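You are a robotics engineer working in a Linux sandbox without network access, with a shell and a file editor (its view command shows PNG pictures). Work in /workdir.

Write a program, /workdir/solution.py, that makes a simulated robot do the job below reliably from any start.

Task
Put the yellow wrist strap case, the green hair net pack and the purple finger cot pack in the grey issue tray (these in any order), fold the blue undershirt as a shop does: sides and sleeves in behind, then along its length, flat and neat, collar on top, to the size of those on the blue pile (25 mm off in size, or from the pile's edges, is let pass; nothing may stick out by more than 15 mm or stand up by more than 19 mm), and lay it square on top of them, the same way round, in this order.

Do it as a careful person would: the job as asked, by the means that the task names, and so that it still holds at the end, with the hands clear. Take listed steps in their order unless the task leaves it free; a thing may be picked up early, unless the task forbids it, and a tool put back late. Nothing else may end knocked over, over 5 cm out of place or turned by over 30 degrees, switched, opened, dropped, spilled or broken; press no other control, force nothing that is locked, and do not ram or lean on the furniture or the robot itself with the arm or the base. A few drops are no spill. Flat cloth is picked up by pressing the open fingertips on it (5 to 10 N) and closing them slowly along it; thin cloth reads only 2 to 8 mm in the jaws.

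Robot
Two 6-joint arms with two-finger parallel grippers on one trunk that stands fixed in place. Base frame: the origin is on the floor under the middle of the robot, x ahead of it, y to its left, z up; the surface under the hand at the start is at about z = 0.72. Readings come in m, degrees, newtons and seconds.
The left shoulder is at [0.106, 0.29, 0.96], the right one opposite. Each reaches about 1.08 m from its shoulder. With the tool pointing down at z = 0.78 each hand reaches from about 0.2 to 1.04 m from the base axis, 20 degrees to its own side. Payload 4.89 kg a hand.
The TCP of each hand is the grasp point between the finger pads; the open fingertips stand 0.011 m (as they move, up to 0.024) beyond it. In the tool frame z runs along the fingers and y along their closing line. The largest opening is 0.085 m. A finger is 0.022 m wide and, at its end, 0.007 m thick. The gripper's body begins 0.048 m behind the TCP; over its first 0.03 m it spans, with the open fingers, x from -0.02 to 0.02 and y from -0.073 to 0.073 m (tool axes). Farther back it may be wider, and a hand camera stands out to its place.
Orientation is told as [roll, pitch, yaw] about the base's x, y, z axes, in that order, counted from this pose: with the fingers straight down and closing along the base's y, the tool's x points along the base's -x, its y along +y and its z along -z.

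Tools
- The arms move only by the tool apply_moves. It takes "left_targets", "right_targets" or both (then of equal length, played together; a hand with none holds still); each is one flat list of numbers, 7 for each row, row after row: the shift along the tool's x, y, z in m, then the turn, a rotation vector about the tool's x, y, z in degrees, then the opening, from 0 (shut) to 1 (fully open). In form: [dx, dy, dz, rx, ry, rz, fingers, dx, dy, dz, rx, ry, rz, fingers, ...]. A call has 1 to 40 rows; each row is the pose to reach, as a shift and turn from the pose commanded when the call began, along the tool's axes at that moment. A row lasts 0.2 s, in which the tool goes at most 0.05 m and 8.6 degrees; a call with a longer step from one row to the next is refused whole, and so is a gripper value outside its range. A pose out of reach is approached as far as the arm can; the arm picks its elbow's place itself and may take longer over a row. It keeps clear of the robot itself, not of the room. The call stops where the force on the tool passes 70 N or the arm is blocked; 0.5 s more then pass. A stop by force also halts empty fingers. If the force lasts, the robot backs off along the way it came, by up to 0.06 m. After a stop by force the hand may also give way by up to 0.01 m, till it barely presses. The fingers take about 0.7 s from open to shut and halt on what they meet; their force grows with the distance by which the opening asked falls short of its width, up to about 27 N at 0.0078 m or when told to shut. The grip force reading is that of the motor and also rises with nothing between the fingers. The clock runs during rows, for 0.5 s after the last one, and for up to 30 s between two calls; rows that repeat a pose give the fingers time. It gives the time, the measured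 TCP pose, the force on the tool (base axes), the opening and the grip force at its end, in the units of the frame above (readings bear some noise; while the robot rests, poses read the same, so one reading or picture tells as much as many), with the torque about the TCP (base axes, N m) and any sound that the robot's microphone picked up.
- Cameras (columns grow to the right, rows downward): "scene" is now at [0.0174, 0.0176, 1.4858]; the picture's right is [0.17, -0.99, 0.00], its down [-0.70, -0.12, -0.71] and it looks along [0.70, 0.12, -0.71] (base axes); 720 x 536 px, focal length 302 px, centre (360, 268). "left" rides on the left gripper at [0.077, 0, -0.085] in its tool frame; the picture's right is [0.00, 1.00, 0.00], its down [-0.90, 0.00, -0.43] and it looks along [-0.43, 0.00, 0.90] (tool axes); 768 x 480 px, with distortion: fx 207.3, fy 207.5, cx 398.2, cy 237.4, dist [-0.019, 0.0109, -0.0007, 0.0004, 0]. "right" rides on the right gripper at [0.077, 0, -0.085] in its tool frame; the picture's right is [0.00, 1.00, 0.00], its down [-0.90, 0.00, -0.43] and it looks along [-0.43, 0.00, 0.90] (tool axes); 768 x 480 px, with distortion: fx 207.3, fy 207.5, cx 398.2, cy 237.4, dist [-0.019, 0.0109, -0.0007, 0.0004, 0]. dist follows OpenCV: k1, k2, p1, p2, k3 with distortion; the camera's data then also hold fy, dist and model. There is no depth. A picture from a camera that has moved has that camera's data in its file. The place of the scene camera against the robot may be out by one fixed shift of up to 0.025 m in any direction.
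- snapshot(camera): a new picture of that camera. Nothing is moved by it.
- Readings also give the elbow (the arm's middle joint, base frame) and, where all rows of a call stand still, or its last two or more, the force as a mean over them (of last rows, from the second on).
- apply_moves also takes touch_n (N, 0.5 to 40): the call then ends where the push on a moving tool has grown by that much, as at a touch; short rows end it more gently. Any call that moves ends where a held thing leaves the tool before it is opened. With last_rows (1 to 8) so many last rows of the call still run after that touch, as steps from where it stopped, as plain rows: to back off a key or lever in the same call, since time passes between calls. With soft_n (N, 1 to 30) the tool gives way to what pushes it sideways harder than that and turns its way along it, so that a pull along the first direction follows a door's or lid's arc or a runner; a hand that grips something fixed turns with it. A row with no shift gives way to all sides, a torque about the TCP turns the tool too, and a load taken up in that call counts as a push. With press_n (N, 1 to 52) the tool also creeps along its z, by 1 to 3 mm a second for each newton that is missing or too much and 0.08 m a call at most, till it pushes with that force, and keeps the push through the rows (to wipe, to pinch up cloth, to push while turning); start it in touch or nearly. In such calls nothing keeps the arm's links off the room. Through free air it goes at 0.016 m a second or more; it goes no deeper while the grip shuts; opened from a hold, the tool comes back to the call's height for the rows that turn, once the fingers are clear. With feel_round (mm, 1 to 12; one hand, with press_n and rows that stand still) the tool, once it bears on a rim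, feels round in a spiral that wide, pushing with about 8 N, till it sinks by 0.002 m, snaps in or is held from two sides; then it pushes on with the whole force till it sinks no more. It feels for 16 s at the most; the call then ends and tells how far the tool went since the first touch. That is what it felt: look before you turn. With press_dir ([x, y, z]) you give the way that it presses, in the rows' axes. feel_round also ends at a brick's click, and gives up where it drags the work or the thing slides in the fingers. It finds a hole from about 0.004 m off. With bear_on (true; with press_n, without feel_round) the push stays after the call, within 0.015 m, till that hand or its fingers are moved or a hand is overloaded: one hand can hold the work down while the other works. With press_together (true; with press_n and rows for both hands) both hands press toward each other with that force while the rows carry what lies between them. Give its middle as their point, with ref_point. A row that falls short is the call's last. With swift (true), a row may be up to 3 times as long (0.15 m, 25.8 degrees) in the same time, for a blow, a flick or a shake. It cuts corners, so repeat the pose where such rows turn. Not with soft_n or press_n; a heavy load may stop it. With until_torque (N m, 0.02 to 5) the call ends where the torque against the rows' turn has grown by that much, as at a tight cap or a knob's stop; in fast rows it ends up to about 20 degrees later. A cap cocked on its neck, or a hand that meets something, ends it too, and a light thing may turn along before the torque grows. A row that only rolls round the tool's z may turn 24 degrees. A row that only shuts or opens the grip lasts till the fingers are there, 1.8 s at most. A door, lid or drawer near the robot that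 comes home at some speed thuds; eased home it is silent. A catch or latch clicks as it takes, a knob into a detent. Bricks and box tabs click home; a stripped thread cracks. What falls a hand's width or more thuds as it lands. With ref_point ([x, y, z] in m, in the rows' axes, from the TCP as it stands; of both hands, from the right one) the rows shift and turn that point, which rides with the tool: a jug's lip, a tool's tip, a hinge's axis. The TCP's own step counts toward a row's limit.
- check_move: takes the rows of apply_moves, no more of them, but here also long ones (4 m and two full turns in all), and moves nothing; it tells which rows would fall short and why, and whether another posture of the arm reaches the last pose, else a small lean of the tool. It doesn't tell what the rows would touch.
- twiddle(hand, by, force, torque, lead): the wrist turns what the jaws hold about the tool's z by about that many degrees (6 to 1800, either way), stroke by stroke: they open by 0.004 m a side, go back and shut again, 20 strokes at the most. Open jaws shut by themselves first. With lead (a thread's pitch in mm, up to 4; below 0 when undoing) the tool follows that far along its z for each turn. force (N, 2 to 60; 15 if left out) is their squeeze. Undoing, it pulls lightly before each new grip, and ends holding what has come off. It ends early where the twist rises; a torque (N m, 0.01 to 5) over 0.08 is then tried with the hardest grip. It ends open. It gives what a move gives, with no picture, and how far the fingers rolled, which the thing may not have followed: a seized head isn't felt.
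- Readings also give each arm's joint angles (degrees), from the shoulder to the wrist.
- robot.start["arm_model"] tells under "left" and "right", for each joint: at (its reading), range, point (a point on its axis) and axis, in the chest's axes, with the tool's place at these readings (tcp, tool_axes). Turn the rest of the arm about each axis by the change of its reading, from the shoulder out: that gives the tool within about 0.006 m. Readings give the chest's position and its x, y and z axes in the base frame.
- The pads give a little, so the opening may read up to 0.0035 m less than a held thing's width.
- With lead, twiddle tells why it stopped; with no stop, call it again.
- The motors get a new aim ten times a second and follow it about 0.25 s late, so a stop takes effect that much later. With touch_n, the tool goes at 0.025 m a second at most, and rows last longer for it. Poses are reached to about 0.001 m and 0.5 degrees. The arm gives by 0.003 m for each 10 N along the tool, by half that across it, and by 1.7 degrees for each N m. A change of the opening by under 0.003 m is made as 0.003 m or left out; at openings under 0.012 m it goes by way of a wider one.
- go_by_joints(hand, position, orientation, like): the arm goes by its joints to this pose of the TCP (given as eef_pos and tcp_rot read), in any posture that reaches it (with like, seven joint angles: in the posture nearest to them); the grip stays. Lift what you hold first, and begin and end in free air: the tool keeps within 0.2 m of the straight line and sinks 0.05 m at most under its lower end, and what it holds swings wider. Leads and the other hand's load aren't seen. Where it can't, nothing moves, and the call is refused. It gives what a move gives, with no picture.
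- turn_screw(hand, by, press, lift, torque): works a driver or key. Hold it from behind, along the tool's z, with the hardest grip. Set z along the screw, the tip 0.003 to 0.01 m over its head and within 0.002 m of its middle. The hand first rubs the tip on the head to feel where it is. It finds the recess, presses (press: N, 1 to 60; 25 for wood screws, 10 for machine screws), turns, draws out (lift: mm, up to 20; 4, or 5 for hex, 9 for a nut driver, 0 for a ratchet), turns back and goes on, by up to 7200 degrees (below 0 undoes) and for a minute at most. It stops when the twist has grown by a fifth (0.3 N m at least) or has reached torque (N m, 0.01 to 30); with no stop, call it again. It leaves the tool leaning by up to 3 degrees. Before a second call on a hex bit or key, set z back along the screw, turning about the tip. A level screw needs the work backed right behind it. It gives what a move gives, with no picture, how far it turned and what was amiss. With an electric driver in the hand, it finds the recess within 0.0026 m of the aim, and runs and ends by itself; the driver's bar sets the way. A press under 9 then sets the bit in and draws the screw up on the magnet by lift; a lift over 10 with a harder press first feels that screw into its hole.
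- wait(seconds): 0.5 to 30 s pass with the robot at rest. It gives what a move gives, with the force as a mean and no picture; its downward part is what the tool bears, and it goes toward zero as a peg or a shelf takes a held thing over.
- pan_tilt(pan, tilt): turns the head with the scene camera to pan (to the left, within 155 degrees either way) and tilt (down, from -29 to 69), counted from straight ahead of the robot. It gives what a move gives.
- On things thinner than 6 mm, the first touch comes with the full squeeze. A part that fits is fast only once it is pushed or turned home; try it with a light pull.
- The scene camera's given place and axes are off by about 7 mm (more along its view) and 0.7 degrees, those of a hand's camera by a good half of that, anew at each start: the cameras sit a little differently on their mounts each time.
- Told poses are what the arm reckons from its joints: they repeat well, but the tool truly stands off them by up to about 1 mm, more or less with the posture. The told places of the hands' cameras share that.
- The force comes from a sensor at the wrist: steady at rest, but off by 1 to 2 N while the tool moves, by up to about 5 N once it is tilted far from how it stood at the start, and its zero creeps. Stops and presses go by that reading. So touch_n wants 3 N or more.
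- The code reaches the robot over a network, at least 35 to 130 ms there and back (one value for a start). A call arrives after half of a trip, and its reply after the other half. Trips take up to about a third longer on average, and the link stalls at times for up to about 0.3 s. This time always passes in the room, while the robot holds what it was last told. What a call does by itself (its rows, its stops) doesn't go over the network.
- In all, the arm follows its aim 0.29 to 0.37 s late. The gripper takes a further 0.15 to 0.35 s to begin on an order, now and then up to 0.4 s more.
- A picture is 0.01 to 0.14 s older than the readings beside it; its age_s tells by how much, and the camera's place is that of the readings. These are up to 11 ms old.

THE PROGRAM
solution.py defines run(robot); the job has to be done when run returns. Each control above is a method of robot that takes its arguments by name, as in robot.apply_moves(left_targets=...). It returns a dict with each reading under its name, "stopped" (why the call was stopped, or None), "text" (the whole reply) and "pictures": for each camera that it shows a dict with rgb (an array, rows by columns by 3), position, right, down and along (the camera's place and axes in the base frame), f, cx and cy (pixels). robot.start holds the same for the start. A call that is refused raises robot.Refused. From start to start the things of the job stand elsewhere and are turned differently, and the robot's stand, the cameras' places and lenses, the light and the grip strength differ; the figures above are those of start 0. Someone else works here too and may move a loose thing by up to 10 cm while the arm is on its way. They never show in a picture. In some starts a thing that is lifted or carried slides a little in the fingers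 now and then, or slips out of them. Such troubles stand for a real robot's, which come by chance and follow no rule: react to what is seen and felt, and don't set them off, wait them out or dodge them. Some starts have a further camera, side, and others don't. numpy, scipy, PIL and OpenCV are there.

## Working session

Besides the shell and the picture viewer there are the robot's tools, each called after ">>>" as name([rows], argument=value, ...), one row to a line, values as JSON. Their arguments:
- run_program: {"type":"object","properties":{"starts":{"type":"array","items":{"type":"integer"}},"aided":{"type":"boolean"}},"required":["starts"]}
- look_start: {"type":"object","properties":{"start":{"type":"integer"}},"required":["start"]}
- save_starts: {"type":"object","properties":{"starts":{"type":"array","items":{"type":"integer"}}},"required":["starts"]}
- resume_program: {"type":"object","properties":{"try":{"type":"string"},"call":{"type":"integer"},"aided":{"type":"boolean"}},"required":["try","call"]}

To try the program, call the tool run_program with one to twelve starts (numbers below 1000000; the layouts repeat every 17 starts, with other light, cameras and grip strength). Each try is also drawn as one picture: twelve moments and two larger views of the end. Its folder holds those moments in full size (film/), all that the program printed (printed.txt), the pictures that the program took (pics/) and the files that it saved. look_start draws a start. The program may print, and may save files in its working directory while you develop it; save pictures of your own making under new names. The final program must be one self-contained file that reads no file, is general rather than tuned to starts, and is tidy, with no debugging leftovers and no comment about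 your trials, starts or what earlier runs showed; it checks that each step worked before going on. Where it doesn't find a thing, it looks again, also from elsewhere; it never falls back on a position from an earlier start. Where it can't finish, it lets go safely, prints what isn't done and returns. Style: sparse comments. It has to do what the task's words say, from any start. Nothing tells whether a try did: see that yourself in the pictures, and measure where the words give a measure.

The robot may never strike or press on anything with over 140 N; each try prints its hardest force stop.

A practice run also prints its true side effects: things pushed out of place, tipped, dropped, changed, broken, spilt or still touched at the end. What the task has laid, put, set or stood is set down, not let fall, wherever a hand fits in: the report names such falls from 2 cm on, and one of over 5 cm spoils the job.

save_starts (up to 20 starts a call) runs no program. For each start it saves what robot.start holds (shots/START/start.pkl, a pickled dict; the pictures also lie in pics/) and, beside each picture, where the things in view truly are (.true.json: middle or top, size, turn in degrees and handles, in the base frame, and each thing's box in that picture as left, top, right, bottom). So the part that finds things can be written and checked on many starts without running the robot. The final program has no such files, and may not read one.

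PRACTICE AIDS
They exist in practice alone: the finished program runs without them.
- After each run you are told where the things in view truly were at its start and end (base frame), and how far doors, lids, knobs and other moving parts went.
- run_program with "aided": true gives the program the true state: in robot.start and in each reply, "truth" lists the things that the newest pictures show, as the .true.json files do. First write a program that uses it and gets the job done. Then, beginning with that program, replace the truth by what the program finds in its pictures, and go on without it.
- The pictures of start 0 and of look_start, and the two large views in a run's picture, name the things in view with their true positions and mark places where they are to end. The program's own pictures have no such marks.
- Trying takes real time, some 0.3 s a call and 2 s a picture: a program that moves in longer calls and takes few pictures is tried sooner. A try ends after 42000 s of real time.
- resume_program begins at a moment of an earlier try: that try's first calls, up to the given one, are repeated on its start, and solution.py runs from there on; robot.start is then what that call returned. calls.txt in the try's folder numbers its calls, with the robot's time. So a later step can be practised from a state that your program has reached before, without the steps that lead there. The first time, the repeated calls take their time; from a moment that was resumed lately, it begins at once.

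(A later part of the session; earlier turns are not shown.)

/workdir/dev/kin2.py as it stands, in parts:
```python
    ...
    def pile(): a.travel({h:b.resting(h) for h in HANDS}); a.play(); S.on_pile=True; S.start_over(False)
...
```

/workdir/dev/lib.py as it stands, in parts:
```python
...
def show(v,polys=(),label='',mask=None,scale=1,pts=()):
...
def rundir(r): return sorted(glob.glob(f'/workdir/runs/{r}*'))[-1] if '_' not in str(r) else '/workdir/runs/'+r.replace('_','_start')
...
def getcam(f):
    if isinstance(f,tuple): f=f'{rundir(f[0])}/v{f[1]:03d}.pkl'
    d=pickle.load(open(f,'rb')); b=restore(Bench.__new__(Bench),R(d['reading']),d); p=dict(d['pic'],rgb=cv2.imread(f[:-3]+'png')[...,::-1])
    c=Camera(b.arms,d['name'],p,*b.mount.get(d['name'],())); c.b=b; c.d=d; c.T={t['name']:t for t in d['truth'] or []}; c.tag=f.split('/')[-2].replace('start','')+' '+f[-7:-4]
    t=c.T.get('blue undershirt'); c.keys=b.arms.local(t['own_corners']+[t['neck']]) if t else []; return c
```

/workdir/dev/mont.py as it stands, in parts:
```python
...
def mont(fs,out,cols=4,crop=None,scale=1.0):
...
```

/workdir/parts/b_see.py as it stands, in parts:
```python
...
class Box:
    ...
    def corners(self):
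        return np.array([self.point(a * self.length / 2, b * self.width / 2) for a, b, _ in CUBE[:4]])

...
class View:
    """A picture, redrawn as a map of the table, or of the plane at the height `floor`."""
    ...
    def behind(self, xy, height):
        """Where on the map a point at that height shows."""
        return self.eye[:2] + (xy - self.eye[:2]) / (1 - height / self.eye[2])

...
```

View /workdir/v/b.png

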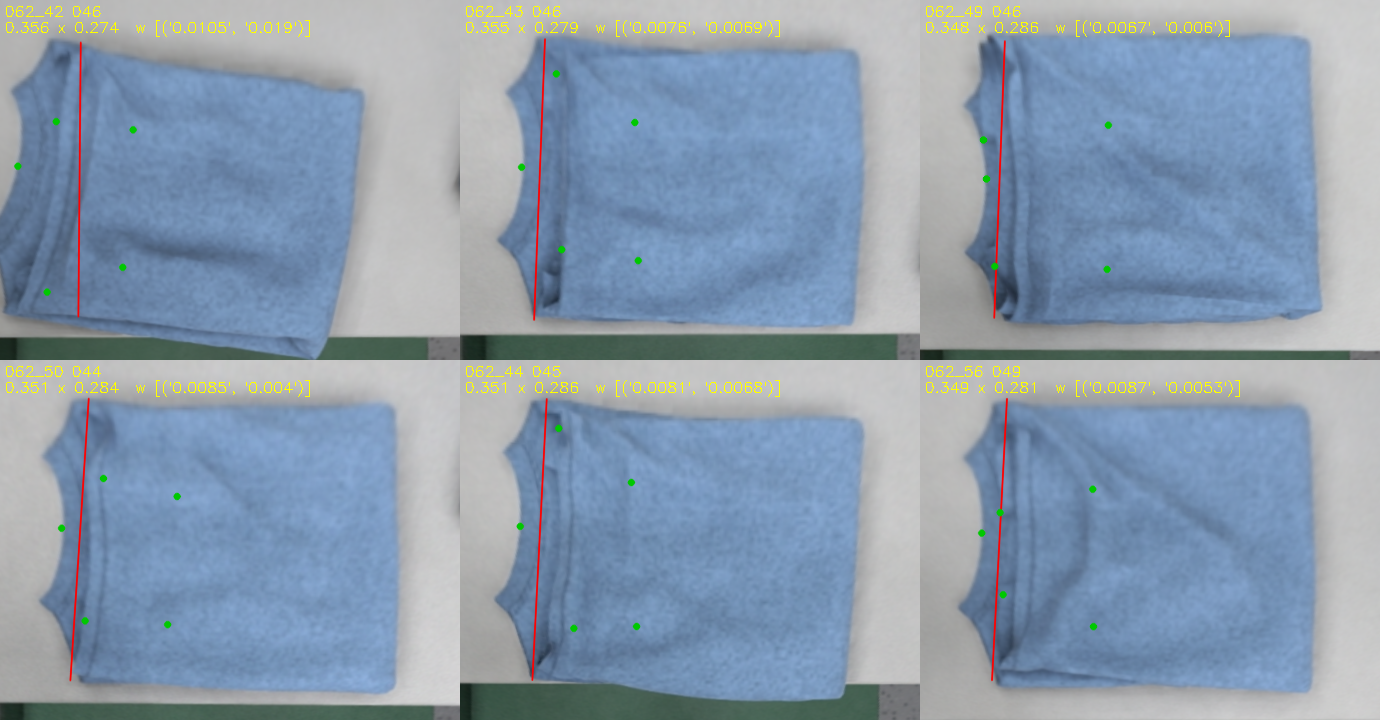

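```bash
cd /workdir/dev; cat sh.py; sed -n '/STAGE trail/,$p' ../runs/062_start40/log.txt | sed 's/ P0.*//' | cut -c1-190 | head -70; python sh.py 062_40 h 6 0.55
```

```text
"""sh.py run[,run] [first snap] [cols] [scale]: log and pictures"""
from lib import *
import re
def brief(a,b,t):
    out=[]; last=None
    for l in re.sub(a,b,t).split('\n'):
        if l.count('w0.08')==2 and 'STOP' not in l: continue
        if 'snap v' in l:
            if l[18:]==last or len(l)<20: continue
            last=l[18:]
        out.append(l)
    return '\n'.join(out)
ims=[]; A=sys.argv[1:]+['']*4
for r in A[0].split(','):
    txt=open(rundir(r)+'/log.txt').read(); txt=txt.split('STATE')[-1].split('\n',1)[1] if 'STATE' in txt else txt
    if '1' in A[1]: txt=txt[:txt.index('TROUBLE')+150]
    if '2' in A[1]: txt=txt[txt.index('TROUBLE'):]
    if 'q' not in A[1]: print(re.sub(r'STOP .*','STOP',brief(r'\[\d+s t=([\d.]+)\]',r't\1',txt)).replace(', ',',').replace('[0.','[.').replace(',0.',',.').replace('-0.','-.').replace('np.float64',''))
    for k in re.findall(r'snap v(\d+)',txt):
        c=getcam((r,int(k)))
        if any(f'SURVEY {int(k)+i}\n' in txt for i in (0,1,2)): continue
        if c.name=='scene':
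            if 'h' in A[1]: continue
            u=c.project(np.array([0.2,-0.03,0.2])); f=c.picture['f']; im=cv2.getRectSubPix(cv2.resize(np.ascontiguousarray(c.picture['rgb'][...,::-1]),None,fx=400/f,fy=400/f),(500,400),tuple((u*400/f).tolist())); cv2.putText(im,c.tag,(4,16),0,0.5,(0,255,255),1)
        else:
            if 's' in A[1]: continue
            y=c.b.pile.corners()[:,1].max(); y=y-0.15 if c.eye[1]>y+0.1 else y-0.4; v=View(c,x=(-0.12,0.68),y=(y,y+1.0)); im=show(v,[],c.tag,pts=[v.behind(p[:2],p[2]) for p in c.keys])
        ims.append(im)
mont(ims,'/workdir/v/a.png',int(A[2] or 4),scale=float(A[3] or 0.8))
STAGE trail t 94.3 None
#47 [121s t=97.4] 6 |l [0.099,0.366,0.33] F[-0.3,0.3,0.5] w0.0851 |r [0.181,-0.019,0.37] F[-0.4,0.4,-0.6] w0.0851 
  snap v032 right [[0.157, 0.07, 0.002], [0.222, 0.019, 0.002], [0.222, -0.075, 0.001], [0.227, 0.126, 0.001], [0.368, -0.067, 0.002]] top 0.832
#48 [124s t=100.2] 6 |l [0.204,0.139,0.261] F[0.0,0.3,0.3] w0.0851 |r [0.101,-0.534,0.331] F[-0.4,0.2,0.3] w0.0851 
  snap v033 left [[0.157, 0.07, 0.002], [0.222, 0.019, 0.002], [0.222, -0.075, 0.001], [0.227, 0.126, 0.001], [0.368, -0.067, 0.002]] top 0.832
#49 [148s t=102.6] 8 |l [0.216,0.109,0.029] F[-0.2,1.1,7.0] w0.0355 |r [0.1,-0.534,0.331] F[-0.4,-0.2,-0.5] w0.0851 
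#50 [216s t=105.4] 1 |l [0.216,0.108,0.03] F[-1.7,0.4,7.6] w0.007 
#51 [295s t=108.9] 10 |l [0.184,-0.081,0.777] F[-0.2,1.4,-0.6] w0.0067 |r [0.101,-0.534,0.331] F[-0.9,0.0,0.1] w0.0851 
#52 [393s t=112.4] 14 |l [0.199,0.428,0.235] F[-0.0,-0.1,0.1] w0.0067 |r [0.1,-0.535,0.331] F[-0.6,-0.3,0.1] w0.0851 
STAGE take_diagonal t 112.4 None
#53 [426s t=114.0] 5 |l [0.199,0.428,0.234] F[-0.3,0.2,-0.2] w0.0067 |r [0.16,-0.11,0.29] F[-0.1,-0.6,-0.5] w0.0851 
  snap v034 right [[0.227, 0.272, 0.002], [0.108, 0.006, 0.002], [0.141, -0.107, 0.003], [0.214, 0.435, 0.192], [0.244, 0.196, 0.018]] top 0.956
#54 [515s t=117.9] 15 |l [0.199,0.428,0.234] F[-0.4,0.1,-0.3] w0.0067 |r [0.052,0.004,0.026] F[1.3,-0.3,6.7] w0.0037 
#55 [591s t=121.0] 12 |l [0.119,0.325,0.545] F[0.3,-1.1,-0.9] w0.0067 |r [0.119,-0.254,0.545] F[-0.3,1.8,-1.1] w0.0037 
#56 [633s t=122.8] 3 touch_n=3 |l [0.12,0.343,0.544] F[-0.0,-2.9,-0.8] w0.0067 |r [0.12,-0.272,0.543] F[-0.8,4.3,-1.5] w0.0037 STOP  row 1 (left hand): the force on the tool changed by as mu
#57 [755s t=127.4] 20 |l [0.431,0.438,0.184] F[-0.4,-1.7,0.4] w0.0063 |r [0.441,-0.163,0.186] F[-0.3,2.6,-0.1] w0.0037 
  snap v035 scene [[0.28, 0.158, 0.013], [0.467, -0.179, 0.09], [0.225, -0.064, 0.009], [0.456, 0.448, 0.147], [0.279, 0.306, 0.002]] top 0.901
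#58 [833s t=130.2] 7 |l [0.419,0.339,0.177] F[-0.1,0.3,0.1] w0.0355 |r [0.441,-0.163,0.185] F[-0.6,0.5,-0.9] w0.0037 
STAGE take_neck t 130.2 None
#59 [871s t=132.1] 6 |l [0.159,0.169,0.291] F[-0.1,0.2,0.4] w0.0851 |r [0.44,-0.163,0.186] F[-0.2,0.1,0.2] w0.0037 
  snap v036 left [[0.284, 0.137, 0.013], [0.464, -0.179, 0.09], [0.201, -0.076, 0.009], [0.444, 0.349, 0.033], [0.298, 0.283, 0.002]] top 0.898
#60 [919s t=134.5] 8 |l [0.265,0.21,0.026] F[-0.9,0.7,6.1] w0.0348 |r [0.44,-0.163,0.186] F[-0.6,0.3,-1.1] w0.0037 
#61 [989s t=137.1] 1 |l [0.266,0.21,0.027] F[-0.1,0.0,7.0] w0.0022 
#62 [1067s t=141.1] 16 |l [0.12,0.326,0.525] F[0.1,-1.4,0.0] w0.0022 |r [0.119,-0.206,0.625] F[-0.7,2.0,-1.2] w0.0037 
#63 [1100s t=142.7] 2 touch_n=3 |l [0.12,0.341,0.522] F[0.2,-2.8,0.3] w0.0022 |r [0.12,-0.221,0.628] F[-0.6,2.7,-1.8] w0.0037 STOP  row 1 (left hand): the force on the tool changed by as muc
#64 [1186s t=147.2] 19 |l [0.363,0.438,0.093] F[-0.8,-1.2,0.5] w0.0022 |r [0.403,-0.122,0.111] F[-0.5,1.4,-0.3] w0.0037 
#65 [1224s t=149.0] 6 |l [0.358,0.431,0.153] F[0.5,0.2,0.3] w0.0352 |r [0.404,-0.118,0.136] F[0.1,-0.1,-0.7] w0.0355 
STAGE fold_far_side t 149.0 None
#66 [1237s t=150.9] 6 |l [0.185,0.339,0.329] F[-0.4,0.4,0.5] w0.0847 |r [0.404,-0.118,0.138] F[-0.1,0.5,-0.3] w0.0355 
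  snap v037 left [[0.107, -0.012, 0.001], [0.404, -0.084, 0.003], [0.247, 0.207, 0.013], [-0.018, 0.309, -0.009], [0.34, 0.445, 0.002]] top 0.776
#67 [1240s t=153.3] 4 |l [0.184,0.339,0.329] F[-0.2,0.2,0.7] w0.0847 |r [0.186,-0.081,0.33] F[-0.3,-0.4,0.0] w0.0851 
  snap v038 right [[0.107, -0.012, 0.001], [0.404, -0.084, 0.003], [0.247, 0.207, 0.013], [-0.018, 0.309, -0.009], [0.34, 0.445, 0.002]] top 0.776
TROUBLE Trouble the shirt does not lie at its full length fold_and_lay:1654 g:1788 attempt:1044 fold_far_side:1399
STAGE trail t 153.3 None
#68 [1242s t=155.3] 2 |l [0.099,0.365,0.329] F[-0.3,0.3,0.5] w0.0847 |r [0.181,-0.021,0.37] F[-0.8,0.4,-0.1] w0.0851 
  snap v039 right [[0.107, -0.012, 0.001], [0.404, -0.084, 0.003], [0.247, 0.207, 0.013], [-0.018, 0.309, -0.009], [0.34, 0.445, 0.002]] top 0.776
#69 [1244s t=156.8] 3 |l [0.099,0.365,0.329] F[-0.1,0.6,0.7] w0.0847 |r [0.118,-0.102,0.26] F[-0.5,0.3,-0.4] w0.0851 
  snap v040 right [[0.107, -0.012, 0.001], [0.404, -0.084, 0.003], [0.247, 0.207, 0.013], [-0.018, 0.309, -0.009], [0.34, 0.445, 0.002]] top 0.776
#70 [1256s t=159.0] 7 |l [0.099,0.365,0.329] F[-0.3,0.1,0.6] w0.0847 |r [0.138,-0.081,0.027] F[-0.4,-0.1,4.1] w0.0355 
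#71 [1269s t=159.9] 1 |r [0.139,-0.081,0.027] F[-0.8,-0.4,5.8] w0.0355 
#72 [1313s t=162.5] 1 |r [0.139,-0.08,0.028] F[-0.1,1.0,7.2] w0.0033 
#73 [1363s t=165.2] 10 |l [0.099,0.365,0.329] F[-0.1,0.4,0.4] w0.0847 |r [0.184,0.09,0.776] F[1.2,0.1,-0.6] w0.0033 
#74 [1472s t=170.3] 19 |l [0.1,0.365,0.329] F[0.1,0.5,0.5] w0.0847 |r [0.201,-0.172,0.157] F[-0.5,0.1,-0.6] w0.0348 
STAGE trail t 170.3 None
#75 [1484s t=172.1] 6 |l [0.099,0.365,0.329] F[0.2,0.6,0.5] w0.0847 |r [0.18,-0.022,0.37] F[-0.6,0.0,-0.5] w0.0851 
  snap v041 right [[0.2, -0.227, 0.002], [0.213, -0.002, 0.001], [0.187, 0.122, 0.001], [0.189, -0.093, 0.001], [0.196, 0.19, 0.009]] top 0.813
#76 [1487s t=174.2] 6 |l [0.218,0.201,0.259] F[-0.5,0.9,0.9] w0.0847 |r [0.1,-0.535,0.331] F[-0.9,0.6,-0.3] w0.0851 
  snap v042 left [[0.2, -0.227, 0.002], [0.213, -0.002, 0.001], [0.187, 0.122, 0.001], [0.189, -0.093, 0.001], [0.196, 0.19, 0.009]] top 0.813
#77 [1508s t=176.8] 9 |l [0.221,0.164,0.03] F[-0.3,1.4,12.0] w0.0355 |r [0.1,-0.535,0.331] F[-1.0,0.3,-0.4] w0.0851 
#78 [1547s t=178.2] 1 |l [0.221,0.164,0.032] F[0.4,1.3,10.7] w0.0059 
#79 [1610s t=181.1] 11 |l [0.184,-0.081,0.775] F[-0.3,0.7,-0.7] w0.0056 |r [0.1,-0.535,0.331] F[-0.1,0.1,-0.5] w0.0851 
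#80 [1689s t=184.5] 14 |l [0.199,0.429,0.234] F[-0.3,-0.2,-0.2] w0.0052 |r [0.1,-0.535,0.331] F[-0.5,-0.5,-0.1] w0.0851 
STAGE take_diagonal t 184.5 None
#81 [1742s t=186.3] 5 |l [0.199,0.428,0.233] F[-0.4,-0.3,-0.4] w0.0052 |r [0.16,-0.112,0.29] F[-0.4,-0.2,-0.2] w0.0851 
  snap v043 right [[0.161, -0.141, 0.002], [0.232, 0.1, 0.001], [0.221, 0.424, 0.145], [0.242, 0.183, 0.01], [0.194, 0.457, 0.181]] top 0.955
#82 [1849s t=190.2] 15 |l [0.199,0.428,0.233] F[-0.1,-0.1,-0.2] w0.0052 |r [0.153,-0.121,0.025] F[2.3,-0.3,0.3] w0.0044 
#83 [1946s t=193.5] 12 |l [0.12,0.326,0.544] F[-0.2,-0.7,-0.6] w0.0052 |r [0.119,-0.255,0.545] F[-0.8,0.4,-1.3] w0.0044 
#84 [2001s t=196.1] 3 touch_n=3 |l [0.12,0.365,0.543] F[-0.1,-2.0,-0.7] w0.0052 |r [0.12,-0.295,0.545] F[0.4,1.7,-0.7] w0.0044 STOP  row 2 (right hand): the force on the tool changed by as m
#85 [2113s t=200.7] 20 |l [0.431,0.437,0.183] F[-0.6,-0.8,-0.3] w0.0052 |r [0.44,-0.207,0.184] F[-0.4,1.5,-0.8] w0.0044 
  snap v044 scene [[0.479, -0.207, 0.172], [0.233, 0.052, 0.004], [0.444, 0.427, 0.093], [0.274, 0.169, 0.004], [0.419, 0.451, 0.132]] top 0.905
#86 [2171s t=203.3] 7 |l [0.419,0.339,0.176] F[0.1,0.3,-0.4] w0.0352 |r [0.441,-0.208,0.184] F[-0.4,-0.1,-0.6] w0.0044 
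STAGE take_neck t 203.3 None
#87 [2205s t=205.2] 6 |l [0.158,0.169,0.29] F[0.4,0.3,0.4] w0.0847 |r [0.441,-0.208,0.184] F[-0.4,0.4,-0.9] w0.0044 
  snap v045 left [[0.479, -0.207, 0.173], [0.223, 0.016, 0.004], [0.42, 0.347, 0.012], [0.274, 0.129, 0.004], [0.399, 0.371, 0.017]] top 0.906
TROUBLE Trouble no sleeve lies spread out g:1788 attempt:1044 take_neck:1374 sleeve:638
#88 [2278s t=208.4] 12 |l [0.099,0.366,0.33] F[-0.2,0.3,0.2] w0.0847 |r [0.184,0.09,0.775] F[1.8,-0.3,-1.1] w0.0044 
#89 [2373s t=213.4] 19 |l [0.099,0.366,0.33] F[-0.1,0.5,0.7] w0.0847 |r [0.2,-0.172,0.157] F[0.1,-0.1,0.0] w0.0352 
#90 [2376s t=215.9] 5 |l [0.518,0.443,0.264] F[-0.1,0.0,1.0] w0.0847 |r [0.2,-0.171,0.157] F[-0.1,0.0,-1.0] w0.0352 
  snap v046 left [[0.192, -0.141, 0.033], [0.297, 0.024, 0.009], [0.269, 0.056, 0.006], [0.273, -0.011, 0.001], [0.181, 0.007, 0.001]] top 0.828
#91 [2379s t=218.8] 3 |l [0.59,0.4,0.068] F[-0.5,1.0,1.2] w0.0281 |r [0.2,-0.171,0.157] F[-0.6,0.1,0.1] w0.0352 
#46 t95.5 pan_tilt pan=0 tilt=35 
STAGE trail t 94.3 None
  snap v032 right [[.157,.07,.002],[.222,.019,.002],[.222,-.075,.001],[.227,.126,.001],[.368,-.067,.002]] top 0.832
  snap v033 left [[.157,.07,.002],[.222,.019,.002],[.222,-.075,.001],[.227,.126,.001],[.368,-.067,.002]] top 0.832 P0.372,-.415,-87 P0.387,-.410,-86 P0.381,-.408,-89
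#49 t102.6 8 |l [.216,.109,.029] F[-.2,1.1,7.0] w0.0355 |r [.1,-.534,.331] F[-.4,-.2,-.5] w0.0851 
#50 t105.4 1 |l [.216,.108,.03] F[-1.7,.4,7.6] w0.007 
#51 t108.9 10 |l [.184,-.081,.777] F[-.2,1.4,-.6] w0.0067 |r [.101,-.534,.331] F[-.9,.0,.1] w0.0851 
#52 t112.4 14 |l [.199,.428,.235] F[-.0,-.1,.1] w0.0067 |r [.1,-.535,.331] F[-.6,-.3,.1] w0.0851 
STAGE take_diagonal t 112.4 None
#53 t114.0 5 |l [.199,.428,.234] F[-.3,.2,-.2] w0.0067 |r [.16,-.11,.29] F[-.1,-.6,-.5] w0.0851 
  snap v034 right [[.227,.272,.002],[.108,.006,.002],[.141,-.107,.003],[.214,.435,.192],[.244,.196,.018]] top 0.956 P0.372,-.415,-87
#54 t117.9 15 |l [.199,.428,.234] F[-.4,.1,-.3] w0.0067 |r [.052,.004,.026] F[1.3,-.3,6.7] w0.0037 
#55 t121.0 12 |l [.119,.325,.545] F[.3,-1.1,-.9] w0.0067 |r [.119,-.254,.545] F[-.3,1.8,-1.1] w0.0037 
#56 t122.8 3 touch_n=3 |l [.12,.343,.544] F[-.0,-2.9,-.8] w0.0067 |r [.12,-.272,.543] F[-.8,4.3,-1.5] w0.0037 STOP
#57 t127.4 20 |l [.431,.438,.184] F[-.4,-1.7,.4] w0.0063 |r [.441,-.163,.186] F[-.3,2.6,-.1] w0.0037 
  snap v035 scene [[.28,.158,.013],[.467,-.179,.09],[.225,-.064,.009],[.456,.448,.147],[.279,.306,.002]] top 0.901 P0.372,-.415,-87 P0.387,-.410,-86 P0.381,-.408,-89
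#58 t130.2 7 |l [.419,.339,.177] F[-.1,.3,.1] w0.0355 |r [.441,-.163,.185] F[-.6,.5,-.9] w0.0037 
STAGE take_neck t 130.2 None
#59 t132.1 6 |l [.159,.169,.291] F[-.1,.2,.4] w0.0851 |r [.44,-.163,.186] F[-.2,.1,.2] w0.0037 
  snap v036 left [[.284,.137,.013],[.464,-.179,.09],[.201,-.076,.009],[.444,.349,.033],[.298,.283,.002]] top 0.898 P0.372,-.415,-87 P0.387,-.410,-86 P0.381,-.408,-89
#60 t134.5 8 |l [.265,.21,.026] F[-.9,.7,6.1] w0.0348 |r [.44,-.163,.186] F[-.6,.3,-1.1] w0.0037 
#61 t137.1 1 |l [.266,.21,.027] F[-.1,.0,7.0] w0.0022 
#62 t141.1 16 |l [.12,.326,.525] F[.1,-1.4,.0] w0.0022 |r [.119,-.206,.625] F[-.7,2.0,-1.2] w0.0037 
#63 t142.7 2 touch_n=3 |l [.12,.341,.522] F[.2,-2.8,.3] w0.0022 |r [.12,-.221,.628] F[-.6,2.7,-1.8] w0.0037 STOP
#64 t147.2 19 |l [.363,.438,.093] F[-.8,-1.2,.5] w0.0022 |r [.403,-.122,.111] F[-.5,1.4,-.3] w0.0037 
#65 t149.0 6 |l [.358,.431,.153] F[.5,.2,.3] w0.0352 |r [.404,-.118,.136] F[.1,-.1,-.7] w0.0355 
STAGE fold_far_side t 149.0 None
#66 t150.9 6 |l [.185,.339,.329] F[-.4,.4,.5] w0.0847 |r [.404,-.118,.138] F[-.1,.5,-.3] w0.0355 
  snap v037 left [[.107,-.012,.001],[.404,-.084,.003],[.247,.207,.013],[-.018,.309,-.009],[.34,.445,.002]] top 0.776 P0.372,-.415,-87 P0.387,-.410,-86 P0.381,-.408,-89
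  snap v038 right [[.107,-.012,.001],[.404,-.084,.003],[.247,.207,.013],[-.018,.309,-.009],[.34,.445,.002]] top 0.776
TROUBLE Trouble the shirt does not lie at its full length fold_and_lay:1654 g:1788 attempt:1044 fold_far_side:1399
STAGE trail t 153.3 None
#70 t159.0 7 |l [.099,.365,.329] F[-.3,.1,.6] w0.0847 |r [.138,-.081,.027] F[-.4,-.1,4.1] w0.0355 
#71 t159.9 1 |r [.139,-.081,.027] F[-.8,-.4,5.8] w0.0355 
#72 t162.5 1 |r [.139,-.08,.028] F[-.1,1.0,7.2] w0.0033 
#73 t165.2 10 |l [.099,.365,.329] F[-.1,.4,.4] w0.0847 |r [.184,.09,.776] F[1.2,.1,-.6] w0.0033 
#74 t170.3 19 |l [.1,.365,.329] F[.1,.5,.5] w0.0847 |r [.201,-.172,.157] F[-.5,.1,-.6] w0.0348 
STAGE trail t 170.3 None
  snap v041 right [[.2,-.227,.002],[.213,-.002,.001],[.187,.122,.001],[.189,-.093,.001],[.196,.19,.009]] top 0.813
  snap v042 left [[.2,-.227,.002],[.213,-.002,.001],[.187,.122,.001],[.189,-.093,.001],[.196,.19,.009]] top 0.813 P0.372,-.415,-87 P0.387,-.410,-86 P0.381,-.408,-89
#77 t176.8 9 |l [.221,.164,.03] F[-.3,1.4,12.0] w0.0355 |r [.1,-.535,.331] F[-1.0,.3,-.4] w0.0851 
#78 t178.2 1 |l [.221,.164,.032] F[.4,1.3,10.7] w0.0059 
#79 t181.1 11 |l [.184,-.081,.775] F[-.3,.7,-.7] w0.0056 |r [.1,-.535,.331] F[-.1,.1,-.5] w0.0851 
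#80 t184.5 14 |l [.199,.429,.234] F[-.3,-.2,-.2] w0.0052 |r [.1,-.535,.331] F[-.5,-.5,-.1] w0.0851 
STAGE take_diagonal t 184.5 None
#81 t186.3 5 |l [.199,.428,.233] F[-.4,-.3,-.4] w0.0052 |r [.16,-.112,.29] F[-.4,-.2,-.2] w0.0851 
  snap v043 right [[.161,-.141,.002],[.232,.1,.001],[.221,.424,.145],[.242,.183,.01],[.194,.457,.181]] top 0.955 P0.372,-.415,-87
#82 t190.2 15 |l [.199,.428,.233] F[-.1,-.1,-.2] w0.0052 |r [.153,-.121,.025] F[2.3,-.3,.3] w0.0044 
#83 t193.5 12 |l [.12,.326,.544] F[-.2,-.7,-.6] w0.0052 |r [.119,-.255,.545] F[-.8,.4,-1.3] w0.0044 
#84 t196.1 3 touch_n=3 |l [.12,.365,.543] F[-.1,-2.0,-.7] w0.0052 |r [.12,-.295,.545] F[.4,1.7,-.7] w0.0044 STOP
#85 t200.7 20 |l [.431,.437,.183] F[-.6,-.8,-.3] w0.0052 |r [.44,-.207,.184] F[-.4,1.5,-.8] w0.0044 
  snap v044 scene [[.479,-.207,.172],[.233,.052,.004],[.444,.427,.093],[.274,.169,.004],[.419,.451,.132]] top 0.905 P0.372,-.415,-87 P0.387,-.410,-86 P0.381,-.408,-89
#86 t203.3 7 |l [.419,.339,.176] F[.1,.3,-.4] w0.0352 |r [.441,-.208,.184] F[-.4,-.1,-.6] w0.0044 
STAGE take_neck t 203.3 None
#87 t205.2 6 |l [.158,.169,.29] F[.4,.3,.4] w0.0847 |r [.441,-.208,.184] F[-.4,.4,-.9] w0.0044 
  snap v045 left [[.479,-.207,.173],[.223,.016,.004],[.42,.347,.012],[.274,.129,.004],[.399,.371,.017]] top 0.906 P0.372,-.415,-87 P0.387,-.410,-86 P0.381,-.408,-89
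TROUBLE Trouble no sleeve lies spread out g:1788 attempt:1044 take_neck:1374 sleeve:638
#88 t208.4 12 |l [.099,.366,.33] F[-.2,.3,.2] w0.0847 |r [.184,.09,.775] F[1.8,-.3,-1.1] w0.0044 
#89 t213.4 19 |l [.099,.366,.33] F[-.1,.5,.7] w0.0847 |r [.2,-.172,.157] F[.1,-.1,.0] w0.0352 
#90 t215.9 5 |l [.518,.443,.264] F[-.1,.0,1.0] w0.0847 |r [.2,-.171,.157] F[-.1,.0,-1.0] w0.0352 
  snap v046 left [[.192,-.141,.033],[.297,.024,.009],[.269,.056,.006],[.273,-.011,.001],[.181,.007,.001]] top 0.828 P0.372,-.415,-87 P0.387,-.410,-86 P0.381,-.408,-89
#91 t218.8 3 |l [.59,.4,.068] F[-.5,1.0,1.2] w0.0281 |r [.2,-.171,.157] F[-.6,.1,.1] w0.0352 
#92 t220.6 1 touch_n=5 |l [.59,.4,.038] F[.0,.6,1.6] w0.0281 
#93 t222.0 1 |l [.59,.4,.038] F[.4,.9,1.3] w0.003 
#94 t225.5 12 |l [.426,.317,.099] F[-.2,.5,.5] w0.0281 
#95 t227.3 3 |l [.438,.406,.23] F[-.3,.4,.0] w0.0851 |r [.2,-.171,.157] F[-.6,.2,-.3] w0.0352 
```

```bash
cd /workdir/dev; sed -i "s|    if '1' in A\[1\]: txt|    txt=re.sub(r' P0\\\\..*','',txt)\n    if '1' in A[1]: txt|" sh.py; python sh.py 062_40,062_52 q 7 0.5; python - <<'E'
import re
t=open('/workdir/runs/062_start52/log.txt').read().split('STAGE take_diagonal',1)[1]
t=re.sub(r' P0\..*','',t); t=re.sub(r'\[\d+s t=([\d.]+)\]','',t); t=re.sub('STOP.*','STOP',t)
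print('\n'.join(l for l in t.split('\n')[:62] if l.count('w0.08')<2).replace(', ',',').replace('0.','.'))
E
```

```text
 t 123.5 None
#59  4 |l [.199,.311,.234] F[-.3,.4,-1.3] w.0072 |r [.159,-.229,.29] F[.3,.6,.0] w.0851 
  snap v036 right [[.249,.13,.001],[.074,-.144,.002],[.16,-.216,.01],[.208,.322,.193],[.236,.082,.009]] top .957
#60  15 |l [.199,.311,.234] F[-.3,.2,-.9] w.0072 |r [.065,-.16,.025] F[.1,.5,2.9] w.0042 
#61  12 |l [.12,.242,.544] F[.2,-.8,-1.4] w.0072 |r [.12,-.34,.544] F[-.1,.8,-1.0] w.0042 
#62  3 touch_n=3 |l [.12,.272,.543] F[.3,-2.8,-1.0] w.0072 |r [.12,-.369,.544] F[.2,2.6,-.7] w.0042 STOP
#63  20 |l [.437,.32,.184] F[.1,-.9,-.8] w.0072 |r [.439,-.305,.185] F[.3,1.6,-.8] w.0042 
  snap v037 scene [[.277,.027,.01],[.438,-.318,.139],[.163,-.15,.007],[.45,.33,.143],[.259,.214,.002]] top .908
#64  7 |l [.418,.219,.177] F[.0,.7,-.8] w.0353 |r [.439,-.305,.184] F[-.2,.4,-.5] w.0042 
STAGE take_neck t 144.4 None
#65  6 |l [.158,.049,.291] F[-.3,1.2,-.2] w.0851 |r [.438,-.306,.184] F[-.1,.3,-.2] w.0042 
  snap v038 left [[.277,.01,.012],[.436,-.322,.143],[.143,-.153,.006],[.426,.232,.035],[.276,.196,.002]] top .908
#66  8 |l [.223,.126,.025] F[-.6,.8,5.1] w.0353 |r [.439,-.306,.184] F[-.1,.5,-.5] w.0042 
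#67  1 |l [.224,.125,.026] F[1.1,1.0,6.9] w.003 
#68  15 |l [.12,.24,.524] F[-.1,-.4,-.3] w.003 |r [.12,-.291,.624] F[-.3,1.2,-1.3] w.0042 
#69  2 touch_n=3 |l [.12,.276,.517] F[-.2,-1.8,-.1] w.003 |r [.121,-.328,.631] F[.0,2.5,-1.6] w.0042 STOP
#70  20 |l [.369,.32,.095] F[.1,-.7,-.3] w.003 |r [.427,-.28,.121] F[-.2,1.1,-.4] w.0042 
#71  6 |l [.369,.316,.151] F[-.5,.4,-.9] w.0353 |r [.426,-.275,.137] F[.2,-.1,-.8] w.035 
STAGE fold_far_side t 165.0 None
#72  6 |l [.184,.221,.33] F[-.2,.7,-.3] w.0851 |r [.426,-.276,.137] F[-.2,-.1,-.1] w.035 
  snap v039 left [[.176,-.242,.002],[.404,-.264,.002],[.248,.097,.007],[-.016,.169,-.004],[.334,.323,.002]] top .78
  snap v040 right [[.176,-.242,.002],[.404,-.264,.002],[.248,.097,.007],[-.016,.169,-.004],[.334,.323,.002]] top .78
#74  10 |l [.197,.276,.023] F[-1.0,.1,4.4] w.0509 |r [.278,-.252,.02] F[-.4,-.1,9.2] w.0707 
#75  1 |l [.197,.276,.022] F[-.3,.3,6.9] w.0509 |r [.278,-.252,.02] F[-.3,.1,1.1] w.0707 
#76  3 |l [.198,.276,.026] F[-.5,.6,8.2] w.0046 |r [.278,-.252,.029] F[-.2,.2,8.4] w.0076 
#77  7 |l [.149,.241,.544] F[-.4,.6,-.8] w.0042 |r [.149,-.314,.544] F[-.4,.7,-.7] w.0072 
#78  2 touch_n=3 |l [.15,.257,.544] F[-.5,-2.1,-.8] w.0042 |r [.15,-.331,.544] F[.3,2.9,-.9] w.0072 STOP
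#79  2 touch_n=3 |l [.15,.261,.544] F[.1,-3.2,-.9] w.0042 |r [.15,-.335,.544] F[-.2,4.2,-1.6] w.0072 STOP
TROUBLE Trouble the hands do not hold the shirt by its ends g:1788 attempt:1044 fold_far_side:1405 stretch:1240
#80  16 |l [.091,.324,.33] F[-.6,.5,.3] w.0851 |r [.181,.09,.773] F[1.2,1.0,-.8] w.0072 
#81  20 |l [.091,.324,.33] F[-.5,.0,.0] w.0851 |r [.2,-.29,.157] F[.0,.1,-1.1] w.0353 
STAGE trail t 189.7 None
  snap v041 right [[.206,-.275,.012],[.23,-.198,.001],[.21,.161,.001],[.12,-.033,.001],[.237,.194,.015]] top .804
  snap v042 left [[.206,-.275,.012],[.23,-.198,.001],[.21,.161,.001],[.12,-.033,.001],[.237,.194,.015]] top .804
#84  9 |l [.216,.171,.028] F[-.4,.1,5.8] w.0357 |r [.078,-.573,.33] F[.4,.0,.3] w.0851 
#85  1 |l [.217,.17,.029] F[-1.1,.9,7.1] w.0046 
#86  11 |l [.182,-.194,.768] F[-1.8,-1.1,-.4] w.0034 |r [.078,-.573,.33] F[-.6,.5,-.1] w.0851 
#87  14 |l [.2,.313,.234] F[.0,.0,-.6] w.0034 |r [.078,-.573,.33] F[-.4,.3,.6] w.0851 
STAGE take_diagonal t 205.6 None
#88  4 |l [.2,.312,.234] F[-.2,.2,-1.0] w.0034 |r [.159,-.23,.29] F[.0,-.1,.3] w.0851 
  snap v043 right [[.202,-.194,.013],[.196,-.186,.001],[.236,.152,.026],[.219,.155,.002],[.208,.33,.207]] top .947
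#89  15 |l [.2,.312,.234] F[.3,.4,-.9] w.0034 |r [.193,-.202,.028] F[-.2,-.8,9.1] w.0084 
#90  12 |l [.12,.242,.544] F[-.2,-.6,-1.2] w.0034 |r [.12,-.34,.544] F[.0,1.2,-1.6] w.0076 
#91  3 touch_n=3 |l [.121,.257,.544] F[.1,-1.8,-.8] w.0034 |r [.12,-.354,.544] F[.2,2.1,-1.0] w.008 STOP
#92  20 |l [.438,.32,.185] F[.0,-1.1,-.4] w.0034 |r [.439,-.276,.185] F[-.2,1.2,-.3] w.0076 
  snap v044 scene [[.442,-.278,.147],[.256,-.263,.002],[.245,.228,.001],[.326,.09,.004],[.448,.339,.156]] top .914
#93  7 |l [.418,.221,.176] F[-.1,.4,-.8] w.0357 |r [.439,-.276,.184] F[.0,.2,-.9] w.0076 
STAGE take_neck t 223.3 None
#94  6 |l [.159,.051,.29] F[-.2,.7,-.5] w.0851 |r [.439,-.276,.184] F[-.1,.6,-.5] w.0076 
  snap v045 left [[.442,-.278,.147],[.259,-.282,.002],[.267,.216,.001],[.324,.066,.005],[.452,.258,.033]] top .914
TROUBLE Trouble no sleeve lies spread out g:1788 attempt:1044 take_neck:1374 sleeve:638
#95  13 |l [.09,.323,.33] F[-.4,1.0,.2] w.0851 |r [.182,.089,.774] F[1.0,1.2,-.9] w.0076 
#96  20 |l [.091,.323,.33] F[-.3,.3,-.3] w.0851 |r [.2,-.29,.157] F[.5,-.8,-.5] w.0353 
#97  4 |l [.417,.392,.284] F[-1.2,1.5,.7] w.0851 |r [.2,-.29,.158] F[.0,.4,-.1] w.0353 
  snap v046 left [[.226,-.282,.013],[.247,-.124,.03],[.224,.103,.001],[.202,-.128,.001],[.127,.139,.007]] top .792
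#98  4 |l [.591,.356,.067] F[-1.1,.7,.9] w.0281 |r [.2,-.29,.158] F[-.1,.0,.0] w.0353 
#99  1 touch_n=5 |l [.591,.356,.037] F[-1.3,.9,2.0] w.0281 
#100  1 |l [.591,.356,.037] F[-1.9,1.2,3.7] w.0027 
#101  14 |l [.361,.309,.099] F[-1.1,1.1,.1] w.0281 
```

View /workdir/v/a.png

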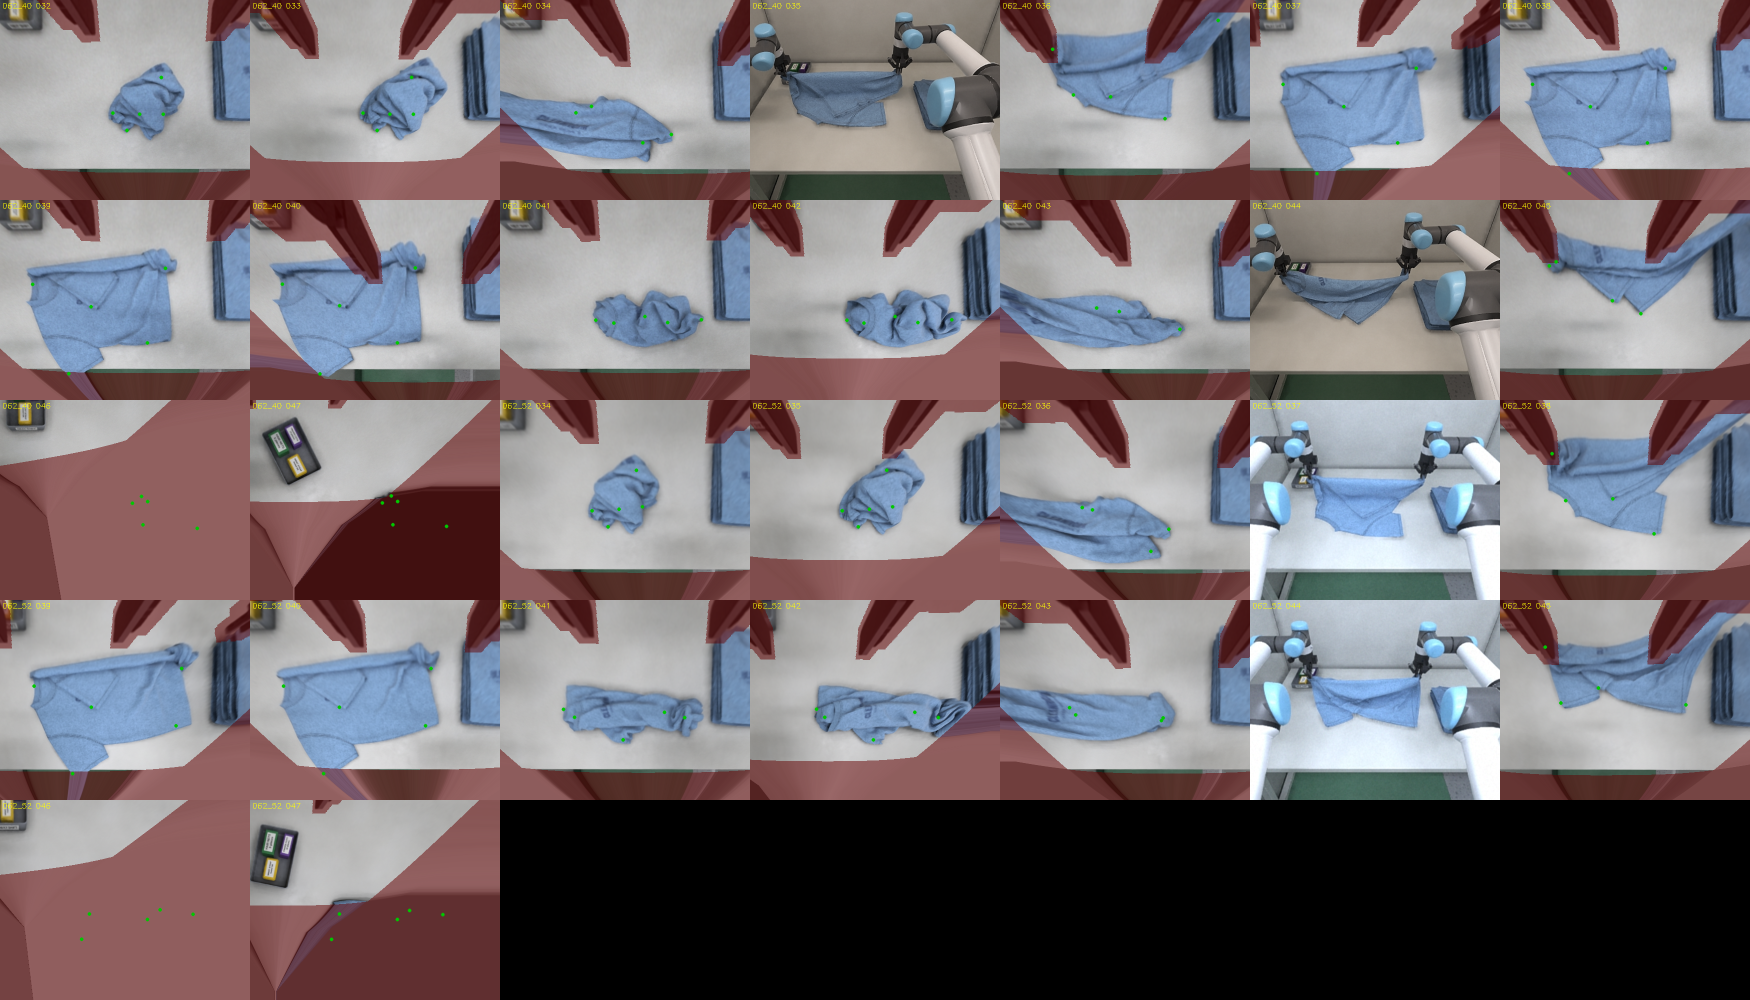

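```bash
cd /workdir/dev; cat > hm.py <<'E'
"""hm.py runs: trailing end and spread hem"""
from lib import *
import re
ims=[]
for r in sys.argv[1].split(','):
    txt=open(rundir(r)+'/log.txt').read()
    for st,i in (('take_diagonal',0),('fold_far_side',1)):
        t=txt.split('STAGE '+st)[1] if 'STAGE '+st in txt else ''; k=re.findall(r'snap v(\d+)',t)
        if len(k)<=i: ims.append(np.zeros((9,9,3),np.uint8)); continue
        c=getcam((r,int(k[i]))); y=c.b.pile.corners()[:,1].max(); w=re.findall(r'\|l.* w(0\.00\d*) \|r.*w(0\.00\d*) ',t)[:1]
        v=View(c,x=(0,0.3),y=(y+0.05,y+0.4),step=0.001,floor=0.006) if not i else View(c,x=(0.05,0.53),y=(y,y+0.56),step=0.0016,floor=0.006)
        ims.append(show(v,[],c.tag+' '+str(w),pts=[v.behind(p[:2],p[2]-c.eye[2]+v.eye[2]) for p in c.keys]))
mont(ims,'/workdir/v/b.png',4 if len(ims)<=16 else 6,scale=1.1 if len(ims)<=16 else 0.9)
E
python hm.py 062_40,062_52,062_42,062_43,062_49,062_50,062_44,062_56
```

```text
(no output)
```

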